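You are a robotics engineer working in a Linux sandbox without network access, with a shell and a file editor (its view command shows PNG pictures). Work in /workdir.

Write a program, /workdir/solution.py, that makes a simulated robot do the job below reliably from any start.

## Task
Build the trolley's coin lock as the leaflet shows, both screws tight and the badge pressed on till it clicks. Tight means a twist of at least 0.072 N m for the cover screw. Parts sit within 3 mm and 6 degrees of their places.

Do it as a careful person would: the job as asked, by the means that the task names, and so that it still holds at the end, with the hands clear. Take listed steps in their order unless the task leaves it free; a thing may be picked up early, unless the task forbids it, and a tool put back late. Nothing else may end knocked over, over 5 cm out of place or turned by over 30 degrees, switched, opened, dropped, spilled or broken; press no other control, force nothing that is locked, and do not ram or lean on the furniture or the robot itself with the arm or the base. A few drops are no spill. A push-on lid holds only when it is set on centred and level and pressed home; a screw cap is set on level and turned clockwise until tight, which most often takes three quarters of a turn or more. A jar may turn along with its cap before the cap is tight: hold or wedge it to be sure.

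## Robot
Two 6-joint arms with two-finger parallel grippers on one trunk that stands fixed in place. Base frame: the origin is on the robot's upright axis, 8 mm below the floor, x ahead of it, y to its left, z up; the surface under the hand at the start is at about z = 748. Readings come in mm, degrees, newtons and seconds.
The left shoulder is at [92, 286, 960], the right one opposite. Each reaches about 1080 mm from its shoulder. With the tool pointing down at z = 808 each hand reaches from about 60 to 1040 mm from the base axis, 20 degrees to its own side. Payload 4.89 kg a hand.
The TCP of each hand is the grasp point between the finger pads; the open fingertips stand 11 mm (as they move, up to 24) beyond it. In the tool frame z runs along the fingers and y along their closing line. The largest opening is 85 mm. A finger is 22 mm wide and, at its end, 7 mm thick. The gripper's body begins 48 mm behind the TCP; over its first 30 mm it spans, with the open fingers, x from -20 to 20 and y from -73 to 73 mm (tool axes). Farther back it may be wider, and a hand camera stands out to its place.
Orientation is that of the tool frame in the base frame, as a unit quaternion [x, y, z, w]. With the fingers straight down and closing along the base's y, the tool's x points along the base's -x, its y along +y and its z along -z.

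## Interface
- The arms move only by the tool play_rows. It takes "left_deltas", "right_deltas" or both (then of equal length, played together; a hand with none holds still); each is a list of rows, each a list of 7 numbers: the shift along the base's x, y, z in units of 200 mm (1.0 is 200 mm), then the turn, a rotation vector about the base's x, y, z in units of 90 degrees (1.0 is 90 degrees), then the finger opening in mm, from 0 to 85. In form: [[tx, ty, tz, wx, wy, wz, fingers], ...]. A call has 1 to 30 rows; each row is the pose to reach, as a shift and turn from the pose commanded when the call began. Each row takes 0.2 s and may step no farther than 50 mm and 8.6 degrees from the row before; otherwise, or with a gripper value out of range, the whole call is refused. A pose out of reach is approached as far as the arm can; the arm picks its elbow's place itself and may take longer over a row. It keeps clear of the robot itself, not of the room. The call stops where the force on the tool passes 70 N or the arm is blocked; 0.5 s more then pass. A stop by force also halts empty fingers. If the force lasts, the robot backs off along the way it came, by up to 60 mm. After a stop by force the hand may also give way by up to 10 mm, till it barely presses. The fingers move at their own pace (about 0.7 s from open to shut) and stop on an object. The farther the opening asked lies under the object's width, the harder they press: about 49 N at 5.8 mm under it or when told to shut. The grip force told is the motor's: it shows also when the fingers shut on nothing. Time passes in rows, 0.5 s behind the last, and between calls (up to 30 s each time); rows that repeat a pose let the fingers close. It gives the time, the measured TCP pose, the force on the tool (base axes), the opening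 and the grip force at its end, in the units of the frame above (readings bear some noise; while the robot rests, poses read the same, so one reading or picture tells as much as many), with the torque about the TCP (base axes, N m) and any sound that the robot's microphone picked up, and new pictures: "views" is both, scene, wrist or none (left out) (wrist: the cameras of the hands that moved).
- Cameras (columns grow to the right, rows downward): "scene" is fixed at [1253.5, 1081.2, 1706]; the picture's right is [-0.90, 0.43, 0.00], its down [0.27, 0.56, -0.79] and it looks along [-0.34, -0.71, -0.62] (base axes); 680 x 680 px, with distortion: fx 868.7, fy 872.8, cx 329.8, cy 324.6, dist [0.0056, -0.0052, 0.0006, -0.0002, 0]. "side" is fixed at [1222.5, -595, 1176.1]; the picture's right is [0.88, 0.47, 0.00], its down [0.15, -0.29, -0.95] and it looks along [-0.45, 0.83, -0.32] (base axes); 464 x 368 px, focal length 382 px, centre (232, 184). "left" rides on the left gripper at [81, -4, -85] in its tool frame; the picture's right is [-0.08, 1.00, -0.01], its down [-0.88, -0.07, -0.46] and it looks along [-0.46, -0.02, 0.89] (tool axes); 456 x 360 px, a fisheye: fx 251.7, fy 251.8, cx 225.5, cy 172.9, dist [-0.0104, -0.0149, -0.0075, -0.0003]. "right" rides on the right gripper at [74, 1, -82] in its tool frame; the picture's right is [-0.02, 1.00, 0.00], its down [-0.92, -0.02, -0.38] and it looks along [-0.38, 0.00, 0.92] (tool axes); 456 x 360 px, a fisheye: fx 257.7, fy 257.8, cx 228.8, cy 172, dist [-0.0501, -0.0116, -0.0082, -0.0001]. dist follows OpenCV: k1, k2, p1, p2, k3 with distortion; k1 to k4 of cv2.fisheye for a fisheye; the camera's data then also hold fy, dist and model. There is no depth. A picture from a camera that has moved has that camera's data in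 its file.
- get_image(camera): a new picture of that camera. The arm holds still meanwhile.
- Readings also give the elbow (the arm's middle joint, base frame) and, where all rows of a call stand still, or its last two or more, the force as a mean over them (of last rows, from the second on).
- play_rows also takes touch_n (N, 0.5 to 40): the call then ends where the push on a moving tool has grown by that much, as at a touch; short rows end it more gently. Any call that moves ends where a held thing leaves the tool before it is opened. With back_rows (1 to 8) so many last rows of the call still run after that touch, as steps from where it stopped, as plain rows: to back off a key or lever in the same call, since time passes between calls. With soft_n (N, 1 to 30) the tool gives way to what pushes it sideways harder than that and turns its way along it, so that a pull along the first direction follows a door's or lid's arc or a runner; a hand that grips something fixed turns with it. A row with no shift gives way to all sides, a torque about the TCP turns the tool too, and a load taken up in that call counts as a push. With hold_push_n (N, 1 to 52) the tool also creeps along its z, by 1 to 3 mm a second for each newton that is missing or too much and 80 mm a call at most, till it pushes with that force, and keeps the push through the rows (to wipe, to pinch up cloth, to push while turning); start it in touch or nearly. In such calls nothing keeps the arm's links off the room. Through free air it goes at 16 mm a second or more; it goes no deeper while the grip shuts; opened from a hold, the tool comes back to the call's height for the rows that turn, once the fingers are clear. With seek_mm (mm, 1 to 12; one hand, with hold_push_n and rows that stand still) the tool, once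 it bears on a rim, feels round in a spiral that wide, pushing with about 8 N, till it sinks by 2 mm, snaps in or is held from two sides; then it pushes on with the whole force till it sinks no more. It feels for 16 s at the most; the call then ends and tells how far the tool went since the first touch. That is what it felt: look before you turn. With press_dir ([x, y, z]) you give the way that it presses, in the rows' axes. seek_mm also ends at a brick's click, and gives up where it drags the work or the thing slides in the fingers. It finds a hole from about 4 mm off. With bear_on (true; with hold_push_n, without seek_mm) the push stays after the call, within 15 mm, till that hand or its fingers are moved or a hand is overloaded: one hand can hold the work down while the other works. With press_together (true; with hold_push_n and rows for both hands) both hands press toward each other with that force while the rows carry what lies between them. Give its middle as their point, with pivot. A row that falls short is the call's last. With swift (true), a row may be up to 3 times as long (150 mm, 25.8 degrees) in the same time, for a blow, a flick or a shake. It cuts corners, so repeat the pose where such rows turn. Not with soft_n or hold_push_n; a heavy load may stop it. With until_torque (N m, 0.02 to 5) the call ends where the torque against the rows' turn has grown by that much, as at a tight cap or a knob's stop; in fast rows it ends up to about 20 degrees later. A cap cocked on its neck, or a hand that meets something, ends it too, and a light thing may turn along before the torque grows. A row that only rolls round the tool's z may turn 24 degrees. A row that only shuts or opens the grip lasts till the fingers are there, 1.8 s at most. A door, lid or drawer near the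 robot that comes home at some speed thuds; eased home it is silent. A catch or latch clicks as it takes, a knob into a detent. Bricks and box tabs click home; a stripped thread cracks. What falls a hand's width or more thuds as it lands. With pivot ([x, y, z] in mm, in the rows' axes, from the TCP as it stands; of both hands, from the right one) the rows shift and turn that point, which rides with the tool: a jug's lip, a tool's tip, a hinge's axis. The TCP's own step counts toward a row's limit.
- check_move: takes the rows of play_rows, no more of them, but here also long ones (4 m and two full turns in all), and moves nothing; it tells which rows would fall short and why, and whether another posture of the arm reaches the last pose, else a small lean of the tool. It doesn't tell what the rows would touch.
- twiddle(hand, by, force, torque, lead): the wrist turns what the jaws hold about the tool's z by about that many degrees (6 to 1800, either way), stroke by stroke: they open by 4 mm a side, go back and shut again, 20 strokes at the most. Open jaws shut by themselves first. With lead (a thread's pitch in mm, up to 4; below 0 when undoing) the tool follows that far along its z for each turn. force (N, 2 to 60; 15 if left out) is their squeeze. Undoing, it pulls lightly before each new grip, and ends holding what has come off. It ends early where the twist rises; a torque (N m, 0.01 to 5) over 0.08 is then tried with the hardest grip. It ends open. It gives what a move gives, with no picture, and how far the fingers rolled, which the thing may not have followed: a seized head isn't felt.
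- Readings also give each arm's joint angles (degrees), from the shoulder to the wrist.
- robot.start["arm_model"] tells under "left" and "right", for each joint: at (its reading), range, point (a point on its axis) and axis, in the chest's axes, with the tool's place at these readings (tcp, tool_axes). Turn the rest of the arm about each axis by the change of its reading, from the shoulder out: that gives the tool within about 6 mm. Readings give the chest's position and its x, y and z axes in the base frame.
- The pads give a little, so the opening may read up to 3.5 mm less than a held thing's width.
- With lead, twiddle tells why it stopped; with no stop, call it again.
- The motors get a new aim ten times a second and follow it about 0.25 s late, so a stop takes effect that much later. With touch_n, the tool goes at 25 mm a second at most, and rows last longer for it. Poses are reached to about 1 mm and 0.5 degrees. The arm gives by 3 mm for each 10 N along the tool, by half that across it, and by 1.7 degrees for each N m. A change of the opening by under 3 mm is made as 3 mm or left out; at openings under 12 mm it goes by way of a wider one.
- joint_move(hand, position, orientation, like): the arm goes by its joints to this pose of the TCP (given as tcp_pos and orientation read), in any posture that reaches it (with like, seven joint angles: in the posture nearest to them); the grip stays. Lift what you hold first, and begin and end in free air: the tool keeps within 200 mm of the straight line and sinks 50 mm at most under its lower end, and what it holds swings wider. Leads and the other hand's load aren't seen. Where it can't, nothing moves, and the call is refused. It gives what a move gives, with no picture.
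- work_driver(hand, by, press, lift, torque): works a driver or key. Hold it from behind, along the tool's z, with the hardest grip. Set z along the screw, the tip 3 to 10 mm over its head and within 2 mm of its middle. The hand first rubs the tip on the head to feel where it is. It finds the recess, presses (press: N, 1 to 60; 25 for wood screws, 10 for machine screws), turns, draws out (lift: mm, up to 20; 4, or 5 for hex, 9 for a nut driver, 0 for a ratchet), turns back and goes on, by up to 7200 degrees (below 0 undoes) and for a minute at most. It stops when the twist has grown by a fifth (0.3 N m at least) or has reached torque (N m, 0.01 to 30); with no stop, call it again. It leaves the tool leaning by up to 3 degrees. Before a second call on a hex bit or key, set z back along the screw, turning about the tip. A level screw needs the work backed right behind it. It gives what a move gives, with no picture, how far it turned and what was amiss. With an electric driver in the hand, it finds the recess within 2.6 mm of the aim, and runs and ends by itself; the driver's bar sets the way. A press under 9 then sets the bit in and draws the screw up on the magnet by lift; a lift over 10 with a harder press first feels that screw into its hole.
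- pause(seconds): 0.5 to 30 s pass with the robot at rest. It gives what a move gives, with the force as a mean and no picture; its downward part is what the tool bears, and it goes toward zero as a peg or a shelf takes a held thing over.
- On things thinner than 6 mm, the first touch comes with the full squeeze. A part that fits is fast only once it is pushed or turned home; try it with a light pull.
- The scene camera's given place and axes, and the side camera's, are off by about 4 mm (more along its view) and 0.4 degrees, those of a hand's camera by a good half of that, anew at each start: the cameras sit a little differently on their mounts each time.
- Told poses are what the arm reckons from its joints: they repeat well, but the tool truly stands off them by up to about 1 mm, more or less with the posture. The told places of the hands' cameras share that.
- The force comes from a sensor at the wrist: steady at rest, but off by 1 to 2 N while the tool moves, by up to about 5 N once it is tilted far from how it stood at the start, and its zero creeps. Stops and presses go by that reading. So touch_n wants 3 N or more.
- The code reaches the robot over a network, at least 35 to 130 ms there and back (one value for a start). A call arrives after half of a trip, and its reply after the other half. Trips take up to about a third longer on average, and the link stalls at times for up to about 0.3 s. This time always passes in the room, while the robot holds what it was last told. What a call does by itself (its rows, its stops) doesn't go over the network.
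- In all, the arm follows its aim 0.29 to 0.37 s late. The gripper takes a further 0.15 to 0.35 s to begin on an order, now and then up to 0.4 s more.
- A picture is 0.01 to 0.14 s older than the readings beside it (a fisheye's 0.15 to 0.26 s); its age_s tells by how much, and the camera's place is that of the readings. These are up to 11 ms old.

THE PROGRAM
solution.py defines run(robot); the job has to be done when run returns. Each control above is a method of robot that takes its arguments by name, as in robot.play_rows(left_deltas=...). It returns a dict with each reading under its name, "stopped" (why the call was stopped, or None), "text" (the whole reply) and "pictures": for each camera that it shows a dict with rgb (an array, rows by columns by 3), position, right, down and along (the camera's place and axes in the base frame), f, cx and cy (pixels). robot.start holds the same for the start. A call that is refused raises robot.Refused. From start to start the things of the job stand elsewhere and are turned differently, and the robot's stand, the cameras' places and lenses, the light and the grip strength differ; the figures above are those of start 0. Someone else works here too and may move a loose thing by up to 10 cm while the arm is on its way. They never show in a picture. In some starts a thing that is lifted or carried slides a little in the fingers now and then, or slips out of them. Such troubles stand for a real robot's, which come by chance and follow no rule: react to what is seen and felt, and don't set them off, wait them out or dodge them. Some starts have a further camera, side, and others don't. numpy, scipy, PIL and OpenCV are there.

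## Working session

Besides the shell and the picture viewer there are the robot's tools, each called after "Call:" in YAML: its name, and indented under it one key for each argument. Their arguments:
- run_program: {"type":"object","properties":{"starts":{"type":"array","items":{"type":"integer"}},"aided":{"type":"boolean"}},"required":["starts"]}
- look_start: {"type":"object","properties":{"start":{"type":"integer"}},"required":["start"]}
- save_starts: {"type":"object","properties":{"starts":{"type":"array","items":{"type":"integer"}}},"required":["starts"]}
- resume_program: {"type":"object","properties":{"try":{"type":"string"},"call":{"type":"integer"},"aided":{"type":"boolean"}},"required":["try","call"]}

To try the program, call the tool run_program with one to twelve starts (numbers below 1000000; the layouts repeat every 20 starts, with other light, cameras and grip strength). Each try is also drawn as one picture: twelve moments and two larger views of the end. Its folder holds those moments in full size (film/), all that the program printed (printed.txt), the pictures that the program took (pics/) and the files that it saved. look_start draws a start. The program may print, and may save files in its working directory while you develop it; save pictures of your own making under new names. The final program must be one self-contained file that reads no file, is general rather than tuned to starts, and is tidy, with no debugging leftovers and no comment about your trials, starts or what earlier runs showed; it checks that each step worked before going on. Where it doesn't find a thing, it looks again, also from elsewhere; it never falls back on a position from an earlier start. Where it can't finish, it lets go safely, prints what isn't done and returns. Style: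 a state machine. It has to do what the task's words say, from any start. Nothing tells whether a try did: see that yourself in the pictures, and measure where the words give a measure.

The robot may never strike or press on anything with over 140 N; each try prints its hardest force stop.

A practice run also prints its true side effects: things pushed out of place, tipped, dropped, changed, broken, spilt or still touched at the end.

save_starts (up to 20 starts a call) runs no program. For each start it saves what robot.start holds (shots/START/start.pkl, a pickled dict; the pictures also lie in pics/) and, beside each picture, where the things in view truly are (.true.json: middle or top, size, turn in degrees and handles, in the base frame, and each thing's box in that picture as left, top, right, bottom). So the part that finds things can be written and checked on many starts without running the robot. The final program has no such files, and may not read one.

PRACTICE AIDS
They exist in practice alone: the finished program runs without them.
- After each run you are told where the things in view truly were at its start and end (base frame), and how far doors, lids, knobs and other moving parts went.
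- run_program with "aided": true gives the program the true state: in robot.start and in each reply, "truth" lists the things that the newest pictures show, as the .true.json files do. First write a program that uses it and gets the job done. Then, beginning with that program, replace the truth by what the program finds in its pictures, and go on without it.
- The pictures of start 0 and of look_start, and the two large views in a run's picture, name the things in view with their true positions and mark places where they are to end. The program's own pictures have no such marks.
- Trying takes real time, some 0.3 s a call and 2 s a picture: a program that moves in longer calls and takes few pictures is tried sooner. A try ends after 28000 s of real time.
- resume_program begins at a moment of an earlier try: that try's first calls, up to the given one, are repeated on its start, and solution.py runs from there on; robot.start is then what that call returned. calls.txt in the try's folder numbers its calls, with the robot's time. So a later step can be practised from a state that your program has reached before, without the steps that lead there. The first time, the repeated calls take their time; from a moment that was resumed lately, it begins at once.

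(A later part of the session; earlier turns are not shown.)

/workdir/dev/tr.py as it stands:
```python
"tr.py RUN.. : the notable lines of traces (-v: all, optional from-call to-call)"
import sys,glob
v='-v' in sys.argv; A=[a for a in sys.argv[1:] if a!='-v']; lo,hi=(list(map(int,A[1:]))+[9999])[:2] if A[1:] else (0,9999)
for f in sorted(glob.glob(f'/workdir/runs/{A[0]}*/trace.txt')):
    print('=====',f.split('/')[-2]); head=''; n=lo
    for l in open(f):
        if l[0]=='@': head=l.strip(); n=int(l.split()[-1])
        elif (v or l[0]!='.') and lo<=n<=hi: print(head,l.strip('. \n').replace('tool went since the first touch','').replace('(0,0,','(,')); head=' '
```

Call:
run_program:
  starts: [116,117,118,119,120,132]
  aided: true

```text
start 116: the program ran to its end; ended at 2281 s after 927 calls; force stops 0; side effects: none; picture: runs/037_start116/film.png
truly, at the start (base frame, mm): coin drawer middle [907.0, -189.0, 750.0], turned 98.0 degrees; locking slide middle [803.0, -317.0, 750.0], turned 84.0 degrees; chain anchor middle [825.0, -398.0, 750.0], turned 67.0 degrees; pawl buffer middle [919.0, 116.0, 754.0], turned 82.0 degrees; pawl middle [738.0, -212.0, 748.0], turned 45.0 degrees; pawl buffer middle [925.0, 161.0, 754.0], turned 82.0 degrees; pawl middle [714.0, -250.0, 748.0], turned 116.0 degrees; guide plate middle [746.0, -354.0, 748.0], turned 51.0 degrees; lock cover middle [688.0, 140.0, 757.0], turned 62.0 degrees; cover screw middle [906.0, 27.0, 762.0], turned 82.0 degrees; cover screw middle [912.0, 72.0, 762.0], turned 82.0 degrees; coin badge middle [864.0, 165.0, 748.0], turned 72.0 degrees; leaflet middle [518.0, -223.0, 866.0], turned 80.0 degrees; electric cross screwdriver middle [789.0, 254.0, 902.0],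 turned 82.0 degrees; way bar (green end pushed in: it drives in; red: o middle [793.0, 254.0, 851.0], slid to 5.0 (shut -5.0, open 5.0); cross screwdriver middle [799.0, 339.0, 844.0], turned 82.0 degrees
truly, at the end (base frame, mm): coin drawer middle [824.0, -72.0, 805.0], turned 82.0 degrees; locking slide middle [769.0, -64.0, 805.0], turned -99.0 degrees; chain anchor middle [725.0, -57.0, 805.0], turned 82.0 degrees; pawl buffer middle [754.0, -83.0, 806.0], turned 7.0 degrees; pawl middle [769.0, -51.0, 808.0], turned 82.0 degrees; pawl buffer middle [760.0, -41.0, 806.0], turned 81.0 degrees; guide plate middle [767.0, -63.0, 818.0], turned 82.0 degrees; lock cover middle [781.0, -65.0, 817.0], turned 82.0 degrees; cover screw middle [800.0, -48.0, 819.0], turned 79.0 degrees; cover screw middle [813.0, -75.0, 831.0], turned -71.0 degrees; coin badge middle [864.0, 165.0, 748.0], turned 72.0 degrees; stock carton middle [470.0, -533.0, 801.0], turned 77.0 degrees; leaflet middle [518.0, -223.0, 866.0], turned 80.0 degrees; stock carton middle [631.0, 465.0, 783.0], turned 73.0 degrees; electric cross screwdriver middle [789.0, 254.0, 902.0], turned 82.0 degrees; cross screwdriver middle [799.0, 339.0, 844.0], turned 82.0 degrees
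truly, parts that move: way bar (green end pushed in: it drives in; red: o slides from -5 (shut) to 5 (open) mm: 5 at the start, 5 to 5 on the way, 5 at the end; electric cross screwdriver shaft turns from 0 (shut) to 360 (open) degrees: 0 at the start, 0 to 0 on the way, 0 at the end
Trouble: forced
Trouble: forced
Trouble: forced
Trouble: there is no way to take the cover screw
Trouble: there is no way to take the cover screw
Trouble: what the left hand held slipped out
Trouble: there is no way to take the cover screw
Trouble: there is no way to take the cover screw
Trouble: the cover screw couldn't be brought to its place
Not done: seat the cover screw, seat the coin badge, tighten a cover screw, tighten a cover screw, press the badge on

start 117: the program ran to its end; ended at 3158 s after 1226 calls; force stops 0; side effects: none; picture: runs/037_start117/film.png
truly, at the start (base frame, mm): coin drawer middle [882.0, -286.0, 756.0], turned 106.0 degrees; locking slide middle [934.0, -401.0, 756.0], turned 63.0 degrees; chain anchor middle [938.0, 283.0, 756.0], turned -137.0 degrees; pawl buffer middle [914.0, 139.0, 760.0], turned 84.0 degrees; pawl middle [766.0, -214.0, 754.0], turned 72.0 degrees; pawl buffer middle [919.0, 183.0, 760.0], turned 84.0 degrees; pawl middle [797.0, -310.0, 754.0], turned 80.0 degrees; guide plate middle [688.0, -380.0, 754.0], turned 107.0 degrees; lock cover middle [785.0, 168.0, 762.0], turned 121.0 degrees; cover screw middle [905.0, 49.0, 768.0], turned 84.0 degrees; cover screw middle [909.0, 94.0, 768.0], turned 84.0 degrees; coin badge middle [988.0, -247.0, 754.0], turned -56.0 degrees; electric cross screwdriver middle [778.0, 271.0, 908.0], turned 84.0 degrees; leaflet middle [548.0, -56.0, 887.0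], turned 77.0 degrees; way bar (green end pushed in: it drives in; red: o middle [783.0, 270.0, 857.0], slid to 5.0 (shut -5.0, open 5.0); cross screwdriver middle [784.0, 356.0, 850.0], turned 84.0 degrees
truly, at the end (base frame, mm): coin drawer middle [827.0, -53.0, 811.0], turned 84.0 degrees; locking slide middle [772.0, -47.0, 811.0], turned -96.0 degrees; chain anchor middle [728.0, -43.0, 811.0], turned 84.0 degrees; pawl middle [771.0, -35.0, 814.0], turned 83.0 degrees; pawl buffer middle [762.0, -25.0, 812.0], turned 154.0 degrees; pawl middle [769.0, -60.0, 814.0], turned 82.0 degrees; guide plate middle [770.0, -48.0, 824.0], turned 84.0 degrees; lock cover middle [724.0, 79.0, 762.0], turned -8.0 degrees; cover screw middle [905.0, 49.0, 768.0], turned 84.0 degrees; cover screw middle [909.0, 94.0, 768.0], turned 84.0 degrees; coin badge middle [988.0, -247.0, 754.0], turned -56.0 degrees; stock carton middle [499.0, -503.0, 806.0], turned 121.0 degrees; stock carton middle [614.0, 481.0, 790.0], turned 28.0 degrees; electric cross screwdriver middle [778.0, 271.0, 908.0], turned 84.0 degrees; cross screwdriver middle [784.0, 356.0, 850.0], turned 84.0 degrees
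truly, parts that move: way bar (green end pushed in: it drives in; red: o slides from -5 (shut) to 5 (open) mm: 5 at the start, 5 to 5 on the way, 5 at the end; electric cross screwdriver shaft turns from 0 (shut) to 360 (open) degrees: 0 at the start, 0 to 0 on the way, 0 at the end
Trouble: what the left hand held slipped out
Trouble: what the left hand held slipped out
Trouble: the chain anchor wasn't gripped
Trouble: what the right hand held slipped out
Trouble: forced
Trouble: what the right hand held slipped out
Trouble: what the right hand held slipped out
Trouble: forced
Trouble: what the right hand held slipped out
Trouble: forced
Trouble: the lock cover wasn't found
Trouble: the lock cover wasn't found
Trouble: the lock cover couldn't be brought to its place
Not done: seat the lock cover, seat the cover screw, seat the cover screw, seat the coin badge, tighten a cover screw, tighten a cover screw, press the badge on

start 118: the program ran to its end; ended at 2193 s after 825 calls; force stops 0; side effects: none; picture: runs/037_start118/film.png
truly, at the start (base frame, mm): coin drawer middle [868.0, 13.0, 740.0], turned 110.0 degrees; locking slide middle [896.0, -138.0, 740.0], turned 78.0 degrees; chain anchor middle [849.0, -93.0, 740.0], turned 85.0 degrees; pawl buffer middle [865.0, 302.0, 743.0], turned 94.0 degrees; pawl middle [789.0, 448.0, 738.0], turned -143.0 degrees; pawl buffer middle [862.0, 347.0, 743.0], turned 94.0 degrees; pawl middle [771.0, -150.0, 738.0], turned 104.0 degrees; guide plate middle [681.0, -157.0, 737.0], turned 75.0 degrees; lock cover middle [737.0, 319.0, 746.0], turned 103.0 degrees; cover screw middle [872.0, 213.0, 752.0], turned 94.0 degrees; cover screw middle [869.0, 257.0, 752.0], turned 94.0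 degrees; coin badge middle [832.0, -130.0, 738.0], turned -3.0 degrees; electric cross screwdriver middle [708.0, 408.0, 891.0], turned 94.0 degrees; cross screwdriver middle [699.0, 493.0, 833.0], turned 94.0 degrees; way bar (green end pushed in: it drives in; red: o middle [713.0, 409.0, 841.0], slid to 5.0 (shut -5.0, open 5.0); electric cross screwdriver shaft middle [707.0, 408.0, 787.0], turned to 0.0 degrees (shut 0.0, open 360.0)
truly, at the end (base frame, mm): coin drawer middle [814.0, 98.0, 800.0], turned 94.0 degrees; locking slide middle [759.0, 93.0, 795.0], turned -86.0 degrees; chain anchor middle [714.0, 90.0, 795.0], turned 94.0 degrees; pawl buffer middle [748.0, 72.0, 795.0], turned 169.0 degrees; pawl middle [757.0, 81.0, 798.0], turned 95.0 degrees; pawl buffer middle [745.0, 114.0, 795.0], turned 170.0 degrees; pawl middle [756.0, 106.0, 798.0], turned 94.0 degrees; guide plate middle [757.0, 93.0, 808.0], turned 95.0 degrees; lock cover middle [913.0, 51.0, 746.0], turned 135.0 degrees; cover screw middle [872.0, 213.0, 752.0], turned 94.0 degrees; cover screw middle [869.0, 257.0, 752.0], turned 94.0 degrees; coin badge middle [832.0, -130.0, 738.0], turned -3.0 degrees; electric cross screwdriver middle [708.0, 408.0, 891.0], turned 94.0 degrees; cross screwdriver middle [699.0, 493.0, 833.0], turned 94.0 degrees; stock carton middle [568.0, -424.0, 785.0], turned 71.0 degrees; way bar (green end pushed in: it drives in; red: o middle [713.0, 409.0, 841.0], slid to 5.0 (shut -5.0, open 5.0)
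truly, parts that move: way bar (green end pushed in: it drives in; red: o slides from -5 (shut) to 5 (open) mm: 5 at the start, 5 to 5 on the way, 5 at the end; electric cross screwdriver shaft turns from 0 (shut) to 360 (open) degrees: 0 at the start, 0 to 0 on the way, 0 at the end
Trouble: forced
Trouble: the guide plate wasn't gripped
Trouble: forced
Trouble: forced
Trouble: forced
Trouble: the lock cover wasn't gripped
Trouble: the lock cover couldn't be brought to its place
Not done: seat the lock cover, seat the cover screw, seat the cover screw, seat the coin badge, tighten a cover screw, tighten a cover screw, press the badge on

start 119: the program ran to its end; ended at 2591 s after 1008 calls; force stops 0; side effects: none; picture: runs/037_start119/film.png
truly, at the start (base frame, mm): coin drawer middle [812.0, -239.0, 744.0], turned 114.0 degrees; locking slide middle [939.0, -146.0, 744.0], turned -69.0 degrees; chain anchor middle [778.0, -391.0, 744.0], turned 109.0 degrees; pawl buffer middle [923.0, 159.0, 747.0], turned 90.0 degrees; pawl middle [989.0, 155.0, 741.0], turned -37.0 degrees; pawl buffer middle [923.0, 204.0, 747.0], turned 90.0 degrees; pawl middle [712.0, -188.0, 741.0], turned 113.0 degrees; guide plate middle [944.0, -295.0, 741.0], turned 82.0 degrees; lock cover middle [684.0, 164.0, 750.0], turned 98.0 degrees; cover screw middle [922.0, 69.0, 756.0], turned 90.0 degrees; cover screw middle [923.0, 114.0, 756.0], turned 90.0 degrees; coin badge middle [1009.0, -273.0, 742.0], turned -14.0 degrees; electric cross screwdriver middle [775.0, 278.0, 895.0], turned 90.0 degrees; leaflet middle [557.0, -170.0, 876.0], turned 87.0 degrees; way bar (green end pushed in: it drives in; red: o middle [780.0, 278.0, 845.0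], slid to 5.0 (shut -5.0, open 5.0); cross screwdriver middle [774.0, 363.0, 837.0], turned 90.0 degrees
truly, at the end (base frame, mm): coin drawer middle [855.0, -40.0, 799.0], turned 89.0 degrees; locking slide middle [800.0, -40.0, 799.0], turned -91.0 degrees; chain anchor middle [756.0, -39.0, 799.0], turned 89.0 degrees; pawl buffer middle [787.0, -61.0, 799.0], turned 59.0 degrees; pawl middle [797.0, -50.0, 801.0], turned 81.0 degrees; pawl buffer middle [788.0, -19.0, 799.0], turned -39.0 degrees; pawl middle [798.0, -27.0, 801.0], turned 90.0 degrees; guide plate middle [797.0, -39.0, 812.0], turned 87.0 degrees; lock cover middle [811.0, -40.0, 810.0], turned 89.0 degrees; cover screw middle [822.0, -57.0, 816.0], turned 67.0 degrees; cover screw middle [829.0, -20.0, 812.0], turned 130.0 degrees; coin badge middle [1009.0, -273.0, 742.0], turned -14.0 degrees; stock carton middle [529.0, -536.0, 791.0], turned 93.0 degrees; stock carton middle [557.0, 436.0, 774.0], turned 70.0 degrees; electric cross screwdriver middle [775.0, 278.0, 895.0], turned 90.0 degrees; cross screwdriver middle [774.0, 363.0, 837.0], turned 90.0 degrees
truly, parts that move: way bar (green end pushed in: it drives in; red: o slides from -5 (shut) to 5 (open) mm: 5 at the start, 5 to 5 on the way, 5 at the end; electric cross screwdriver shaft turns from 0 (shut) to 360 (open) degrees: 0 at the start, 0 to 0 on the way, 0 at the end
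Trouble: forced
Trouble: forced
Trouble: forced
Trouble: forced
Trouble: forced
Trouble: forced
Trouble: forced
Trouble: there is no way to take the cover screw
Trouble: there is no way to take the cover screw
Trouble: there is no way to take the cover screw
Trouble: there is no way to take the cover screw
Trouble: there is no way to take the cover screw
Trouble: there is no way to take the cover screw
Trouble: the cover screw couldn't be brought to its place
Not done: seat the cover screw, seat the coin badge, tighten a cover screw, tighten a cover screw, press the badge on

start 120: the program ran to its end; ended at 1147 s after 484 calls; force stops 0; side effects: none; picture: runs/037_start120/film.png
truly, at the start (base frame, mm): coin drawer middle [959.0, 123.0, 755.0], turned 57.0 degrees; locking slide middle [974.0, 72.0, 755.0], turned 84.0 degrees; chain anchor middle [937.0, -58.0, 755.0], turned 61.0 degrees; pawl buffer middle [827.0, 401.0, 759.0], turned 100.0 degrees; pawl middle [882.0, 110.0, 753.0], turned 105.0 degrees; pawl buffer middle [819.0, 445.0, 759.0], turned 100.0 degrees; pawl middle [724.0, 0.0, 753.0], turned 93.0 degrees; guide plate middle [834.0, -32.0, 753.0], turned 130.0 degrees; lock cover middle [695.0, 397.0, 762.0], turned 112.0 degrees; cover screw middle [844.0, 313.0, 767.0], turned 100.0 degrees; cover screw middle [835.0, 357.0, 767.0], turned 100.0 degrees; coin badge middle [912.0, 429.0, 753.0], turned 130.0 degrees; electric cross screwdriver middle [659.0, 490.0, 907.0], turned 100.0 degrees; leaflet middle [561.0, -4.0, 886.0], turned 105.0 degrees; way bar (green end pushed in: it drives in; red: o middle [664.0, 490.0, 856.0], slid to 5.0 (shut -5.0, open 5.0); cross screwdriver middle [642.0, 573.0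, 849.0], turned 100.0 degrees
truly, at the end (base frame, mm): coin drawer middle [798.0, 192.0, 810.0], turned 101.0 degrees; locking slide middle [743.0, 182.0, 810.0], turned 100.0 degrees; chain anchor middle [700.0, 175.0, 810.0], turned 100.0 degrees; pawl middle [744.0, 170.0, 813.0], turned 100.0 degrees; pawl middle [739.0, 194.0, 813.0], turned 101.0 degrees; guide plate middle [742.0, 182.0, 823.0], turned 101.0 degrees; lock cover middle [755.0, 184.0, 822.0], turned 101.0 degrees; cover screw middle [768.0, 207.0, 820.0], turned -20.0 degrees; cover screw middle [776.0, 168.0, 820.0], turned -12.0 degrees; coin badge middle [729.0, 180.0, 838.0], turned 101.0 degrees; electric cross screwdriver middle [660.0, 490.0, 907.0], turned 101.0 degrees; cross screwdriver middle [642.0, 573.0, 849.0], turned 100.0 degrees; way bar (green end pushed in: it drives in; red: o middle [664.0, 491.0, 856.0], slid to 5.0 (shut -5.0, open 5.0); stock carton middle [585.0, -382.0, 803.0], turned 100.0 degrees; electric cross screwdriver shaft middle [659.0, 490.0, 803.0], turned to -3889.0 degrees (shut 0.0, open 360.0); stock carton middle [455.0, 620.0, 791.0], turned 121.0 degrees
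truly, parts that move: way bar (green end pushed in: it drives in; red: o slides from -5 (shut) to 5 (open) mm: 5 at the start, 5 to 5 on the way, 5 at the end; electric cross screwdriver shaft turns from 0 (shut) to 360 (open) degrees: 0 at the start, -3889 to 0 on the way, -3889 at the end
Trouble: forced
Trouble: forced

start 132: the program ran to its end; ended at 4504 s after 1758 calls; force stops 0; side effects: none; picture: runs/037_start132/film.png
truly, at the start (base frame, mm): coin drawer middle [1018.0, -88.0, 746.0], turned 94.0 degrees; locking slide middle [929.0, -153.0, 746.0], turned 124.0 degrees; chain anchor middle [794.0, 464.0, 746.0], turned -179.0 degrees; pawl buffer middle [882.0, 294.0, 749.0], turned 95.0 degrees; pawl middle [744.0, -50.0, 743.0], turned 77.0 degrees; pawl buffer middle [878.0, 339.0, 749.0], turned 95.0 degrees; pawl middle [836.0, -146.0, 743.0], turned -68.0 degrees; guide plate middle [830.0, -243.0, 743.0], turned 72.0 degrees; lock cover middle [795.0, 283.0, 752.0], turned 74.0 degrees; cover screw middle [890.0, 204.0, 758.0], turned 95.0 degrees; cover screw middle [886.0, 249.0, 758.0], turned 95.0 degrees; coin badge middle [752.0, -129.0, 744.0], turned -161.0 degrees; electric cross screwdriver middle [723.0, 398.0, 897.0], turned 95.0 degrees; way bar (green end pushed in: it drives in; red: o middle [728.0, 398.0, 847.0], slid to 5.0 (shut -5.0, open 5.0); cross screwdriver middle [713.0, 482.0, 839.0], turned 95.0 degrees; electric cross screwdriver shaft middle [722.0, 398.0, 793.0], turned to 0.0 degrees (shut 0.0, open 360.0)
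truly, at the end (base frame, mm): coin drawer middle [833.0, 89.0, 801.0], turned 96.0 degrees; locking slide middle [777.0, 84.0, 801.0], turned 95.0 degrees; chain anchor middle [734.0, 80.0, 801.0], turned 95.0 degrees; pawl buffer middle [764.0, 105.0, 803.0], turned -21.0 degrees; pawl middle [777.0, 71.0, 803.0], turned 93.0 degrees; pawl buffer middle [768.0, 61.0, 801.0], turned 156.0 degrees; pawl middle [775.0, 96.0, 803.0], turned 96.0 degrees; guide plate middle [765.0, 87.0, 814.0], turned 91.0 degrees; lock cover middle [721.0, 31.0, 752.0], turned -138.0 degrees; cover screw middle [890.0, 205.0, 758.0], turned 95.0 degrees; cover screw middle [886.0, 249.0, 758.0], turned 95.0 degrees; coin badge middle [752.0, -129.0, 744.0], turned -161.0 degrees; electric cross screwdriver middle [723.0, 398.0, 897.0], turned 95.0 degrees; cross screwdriver middle [713.0, 482.0, 839.0], turned 95.0 degrees; stock carton middle [575.0, -467.0, 791.0], turned 93.0 degrees; way bar (green end pushed in: it drives in; red: o middle [728.0, 398.0, 847.0], slid to 5.0 (shut -5.0, open 5.0)
truly, parts that move: way bar (green end pushed in: it drives in; red: o slides from -5 (shut) to 5 (open) mm: 5 at the start, 5 to 5 on the way, 5 at the end; electric cross screwdriver shaft turns from 0 (shut) to 360 (open) degrees: 0 at the start, 0 to 0 on the way, 0 at the end
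Trouble: forced
Trouble: forced
Trouble: forced
Trouble: forced
Trouble: the left arm was stopped (it touches something)
Trouble: the left arm was stopped (it touches something)
Trouble: the lock cover wasn't found
Trouble: the lock cover wasn't found
Trouble: the lock cover wasn't found
Trouble: the lock cover wasn't found
Trouble: the lock cover wasn't found
Trouble: the lock cover wasn't found
Trouble: the lock cover wasn't found
Trouble: the lock cover wasn't found
Trouble: the lock cover wasn't found
Not done: seat the lock cover, seat the cover screw, seat the cover screw, seat the coin badge, tighten a cover screw, tighten a cover screw, press the badge on
```

```bash
cd /workdir; python dev/tr.py 037_start117 0 760 | grep -v "rummage.*\] 0\.[012]" | cut -c1-170 | head -75
```

```text
===== 037_start117
@seat anchor 48 > stopped in row 13 (left hand): the held thing left the tool
  TROUBLE what the left hand held slipped out
@seek_part anchor 49 rummage [19, 20, 21] 0.75@[873 158 756]/1 0.49@[873 158 756]/88 0.17@[873 169 767]/89 true(0.4,-0.8,0.1)y-0t0
  rummage [22, 23, 24] 0.79@[873 158 756]/1 0.30@[874 158 756]/88 0.19@[872 182 756]/92 true(0.4,-0.6,0.5)y-0t0
@approach anchor 65 take left cost 72 [875 158 776   3  -1  12] (-12, 0, 7.5) w 35.9/36 F 41.4 closer 0
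@seat anchor 94 > stopped in row 11 (left hand): the held thing left the tool
  TROUBLE what the left hand held slipped out
@seek_part anchor 95 rummage [33, 34, 35] 0.72@[721 122 755]/12 0.54@[722 123 756]/92 0.54@[721 123 756]/92 true(-0.1,-0.3,-0.7)y0t13
  rummage [36, 37, 38] 0.74@[721 123 754]/12 0.29@[722 123 756]/93 0.18@[722 110 768]/90 true(-0.2,-0.5,-0.1)y0t13
@approach anchor 111 take right cost 43 [722 124 775 195   0   0] (-12, 0, 7.5) w 55.1/36 F 0.1 closer 0
  TROUBLE the chain anchor wasn't gripped
@seek_part anchor 121 rummage [43, 44, 45] 0.76@[721 122 754]/12 0.44@[721 123 755]/92 0.22@[722 111 768]/87 true(0,-0.5,-0.1)y1t13
  rummage [46, 47, 48] 0.77@[721 123 754]/12 0.22@[722 124 756]/92 0.13@[723  99 756]/89 true(0,-0.6,-0.2)y0t13
@approach anchor 140 take left cost 50 [ 722  112  776 -104    0    0] (0, 0, 9) w 19.2/16 F 37.9 closer 0
@set_down anchor 150 #53 load 0.77 CH (0.1,-0.3,-0.1)(-0.3,-7.2,15.5) true(1.6,-0.4,-0.5)y2t13
@seat anchor 168 #57 load 0.81 CH (-0.1,-0.2,1.0)(-0.1,-9.9,0) true(0.2,-0.8,0.5)y-0t13
@seat slide 188 > stopped in row 11 (right hand): the held thing left the tool
  TROUBLE what the right hand held slipped out
@seek_part slide 189 rummage [62, 63, 64] 0.66@[ 830 -172  756]/106 0.59@[ 831 -173  754]/94 0.56@[731 -23 797]/91 true(0,-0.6,-0.7)y-0t72
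  rummage [65, 66, 67] 0.67@[ 830 -172  756]/73 0.54@[ 830 -173  753]/86 0.41@[ 830 -173  756]/10 true(-0.1,-0.7,-1.3)y1t72
@approach slide 205 take right cost 92 [ 830 -173  778    9    0    0] (0, 0, 7.5) w 16.6/15 F 34.9 closer 0
@set_down slide 215 #72 load 0.44  (-0.1,-0.2,-1.6)(0.2,-1.0,-1.7) true(1.2,0,-2.9)y-1t72
@approach slide 224 take right cost 78 [ 886 -183  773 -126   39  -28] (0, 0, 9) w 35.9/36 F 42.1 closer 0
@seat buffer 296 DROPPED at (-23.0,-21.0,73.0) -> [-11.  14.   9.] t0
@seek_part buffer 298 rummage [90, 91, 92] 0.59@[775 -34 816]/4 0.40@[775 -34 824]/14 0.24@[767 -24 826]/7 true(0.1,0,0.8)y-5t0
  rummage [93, 94, 95] 0.64@[775 -34 817]/1 0.64@[775 -34 817]/1 0.17@[717 -42 819]/1 true(-0.3,-0.2,-0.2)y-70t0
@approach pawl 354 > stopped in row 8 (right hand): the held thing left the tool
  take right cost 0 [ 795 -317  776 -100    0    0] (-12, -7.5, 8) w 31.1/36 F 0.0 closer 0
  TROUBLE what the right hand held slipped out
@seek_part pawl 364 rummage [110, 111, 112] 0.81@[ 796 -310  753]/1 0.35@[ 796 -309  753]/90 0.35@[ 795 -309  753]/89 true(-0.3,-0.8,0.9)y0t0
  rummage [113, 114, 115] 0.76@[ 796 -310  754]/1 0.38@[ 796 -310  754]/90 0.34@[ 796 -310  754]/90 true(-0.3,-0.8,0)y0t0
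@seat pawl 391 > stopped in row 6 (right hand): the held thing left the tool
  TROUBLE what the right hand held slipped out
@seek_part pawl 392 rummage [120, 121, 122] 0.83@[ 788 -240  754]/1 0.44@[ 789 -240  754]/91 0.41@[ 788 -239  754]/87 true(-0.1,-0.5,0.1)y0t0
  rummage [123, 124, 125] 0.79@[ 788 -241  754]/1 0.30@[ 788 -240  754]/91 0.29@[ 788 -240  753]/89 true(-0.1,-0.2,0.2)y0t0
@seat plate 437 DROPPED at (-62.0,-335.0,11.0) -> [ -61. -339.  -55.] t0
@seek_part plate 439 rummage [135, 136, 137] 0.89@[ 690 -379  754]/2 0.54@[ 554 -513  767]/54 0.39@[ 545 -486  767]/57 true(-0.6,-0.3,0)y-0t0
  rummage [138, 139, 140] 0.85@[ 689 -379  754]/3 0.52@[ 690 -378  753]/151 0.52@[ 690 -379  753]/152 true(-0.4,-0.2,0.2)y-0t0
@seat plate 465 > stopped in row 19 (right hand): the held thing left the tool
  TROUBLE what the right hand held slipped out
@seek_part plate 466 rummage [145, 146, 147] 0.91@[ 699 -326  754]/1 0.60@[ 698 -326  753]/152 0.52@[ 699 -326  752]/147 true(0.1,-0.4,0.2)y0t0
  rummage [148, 149, 150] 0.88@[ 699 -326  754]/2 0.57@[ 698 -326  753]/154 0.51@[ 699 -326  752]/150 true(-0.1,-0.2,0.2)y0t0
@seat cover 538 DROPPED at (-31.0,0,68.0) -> [-81. 114. -47.] t178
@seek_part cover 540 rummage [165, 166, 167] 0.54@[716  73 760]/178 0.10@[726  72 761]/0 0.07@[727  72 761]/2 true(0,-0.5,2.3)y-35t178
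  rummage [168, 169, 170] 0.67@[717  73 761]/177 0.53@[717  73 763]/3 0.23@[719  88 763]/3 true(-0.6,0.1,1.5)y6t178
@approach cover 556 drag left 5 0 [718  81 798  20   0   0] (11.3,-1.1)
@approach cover 569 drag left -2 0 [724  81 798  20   0   0] (-1.2,-11.8)
@look_again cover 580 #178 confirm lock cover 0.58 GONE (2.7,0.1,0.1)
@seek_part cover 582 rummage [179, 180, 181] 0.60@[722  67 761]/177 0.45@[722  67 763]/3 0.30@[722  67 762]/1 true(0.4,-0.2,1.3)y38t178
  rummage [182, 183, 184] 0.60@[722  67 760]/178 0.31@[722  67 762]/1 0.03@[748  55 808]/91 true(-0.1,-0.2,1.8)y-23t178
  rummage [185, 186, 187] 0.59@[722  67 761]/177 0.32@[723  68 762]/3 0.06@[694  -7 807]/85 true(0.1,-0.2,1.3)y43t178
  rummage [188, 189, 190] 0.64@[722  67 760]/178 0.34@[722  67 763]/1 0.05@[718  61 806]/89 true(0.2,-0.2,2.3)y4t178
@approach cover 606 drag left -3 0 [723  75 797  20   0   0] (1.1,11.8)
@approach cover 619 drag left -2 0 [724  81 797  20   0   0] (1.0,11.8)
@approach cover 632 drag left -2 0 [725  87 797  20   0   0] (-1.5,-12.0)
@look_again cover 643 #199 confirm lock cover 0.55 GONE (2.7,0.6,0.1)
@seek_part cover 645 rummage [200, 201, 202] 0.60@[723  73 761]/177 0.54@[723  73 761]/177 0.44@[723  73 762]/5 true(-0.4,0,1.1)y43t178
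  rummage [203, 204, 205] 0.59@[724  73 760]/178 0.35@[724  74 763]/2 0.31@[724  74 763]/2 true(-0.5,-0.4,1.9)y-20t178
  rummage [206, 207, 208] 0.62@[724  73 757]/179 0.61@[724  73 762]/2 0.60@[723  74 760]/176 true(-1.0,0.4,5.0)y-30t178
  rummage [209, 210, 211] 0.59@[723  73 761]/178 0.32@[723  73 763]/2 0.30@[723  73 763]/2 true(-0.3,0,1.5)y-12t178
  rummage [212, 213, 214] 0.57@[723  73 761]/176 0.30@[724  74 762]/3 0.23@[807  60 767]/175 true(-0.4,-0.1,1.2)y49t178
  rummage [215, 216, 217] 0.63@[724  73 760]/178 0.35@[724  74 762]/0 0.31@[724  73 763]/2 true(-0.6,-0.2,2.4)y0t178
@approach cover 681 drag left -2 0 [724  81 797  20   0   0] (1.3,11.8)
@approach cover 694 drag left 0 0 [725  87 797   0   0   0] (-1.1,-12.2)
@approach cover 707 drag left -1 0 [725  81 797  20   0   0] (1.3,11.8)
@approach cover 720 drag left 0 0 [726  88 797  20   0   0] (-1.4,-12.1)
@look_again cover 731 #229 confirm lock cover 0.59 GONE (2.4,0.2,0)
@seek_part cover 733 rummage [230, 231, 232] 0.62@[724  73 760]/178 0.47@[724  74 761]/175 0.42@[724  73 763]/3 true(0.2,-0.3,1.5)y21t178
  rummage [233, 234, 235] 0.60@[724  73 760]/178 0.54@[724  73 760]/178 0.33@[724  73 763]/2 true(0.1,-0.3,1.5)y-18t178
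  rummage [236, 237, 238] 0.62@[724  73 757]/179 0.61@[723  74 760]/176 0.61@[724  73 762]/2 true(-0.2,0.1,4.7)y2t178
  rummage [239, 240, 241] 0.60@[724  73 760]/178 0.34@[724  73 763]/2 0.31@[724  73 763]/2 true(0.3,-0.2,1.8)y-18t178
  rummage [242, 243, 244] 0.57@[724  73 761]/177 0.29@[725  74 763]/3 0.06@[770  32 808]/2 true(0.2,-0.1,1.1)y44t178
  rummage [245, 246, 247] 0.63@[724  73 760]/178 0.35@[724  74 761]/1 0.32@[724  73 763]/2 true(0,-0.2,2.1)y30t178
  rummage [248, 249, 250] 0.35@[748  73 772]/166 0.13@[735  28 764]/8 0.02@[722  38 766]/174 true(-24.4,0.5,-9.9)y-56t178
```

```bash
cd /workdir && ls && wc -l src/*.py
```

```text
dev
pics
runs
shots
solution.py
src
start0
tmp
    19 src/_head.py
    82 src/a_geometry.py
   157 src/b_shapes.py
    68 src/c_kinematics.py
   197 src/d_view.py
   114 src/d_vsearch.py
    58 src/e_things.py
   131 src/f_room.py
   173 src/g_arm.py
   111 src/h_parts.py
   230 src/i_grasps.py
   258 src/j_bench.py
   200 src/k_hands.py
   318 src/m_job.py
  2116 total
```

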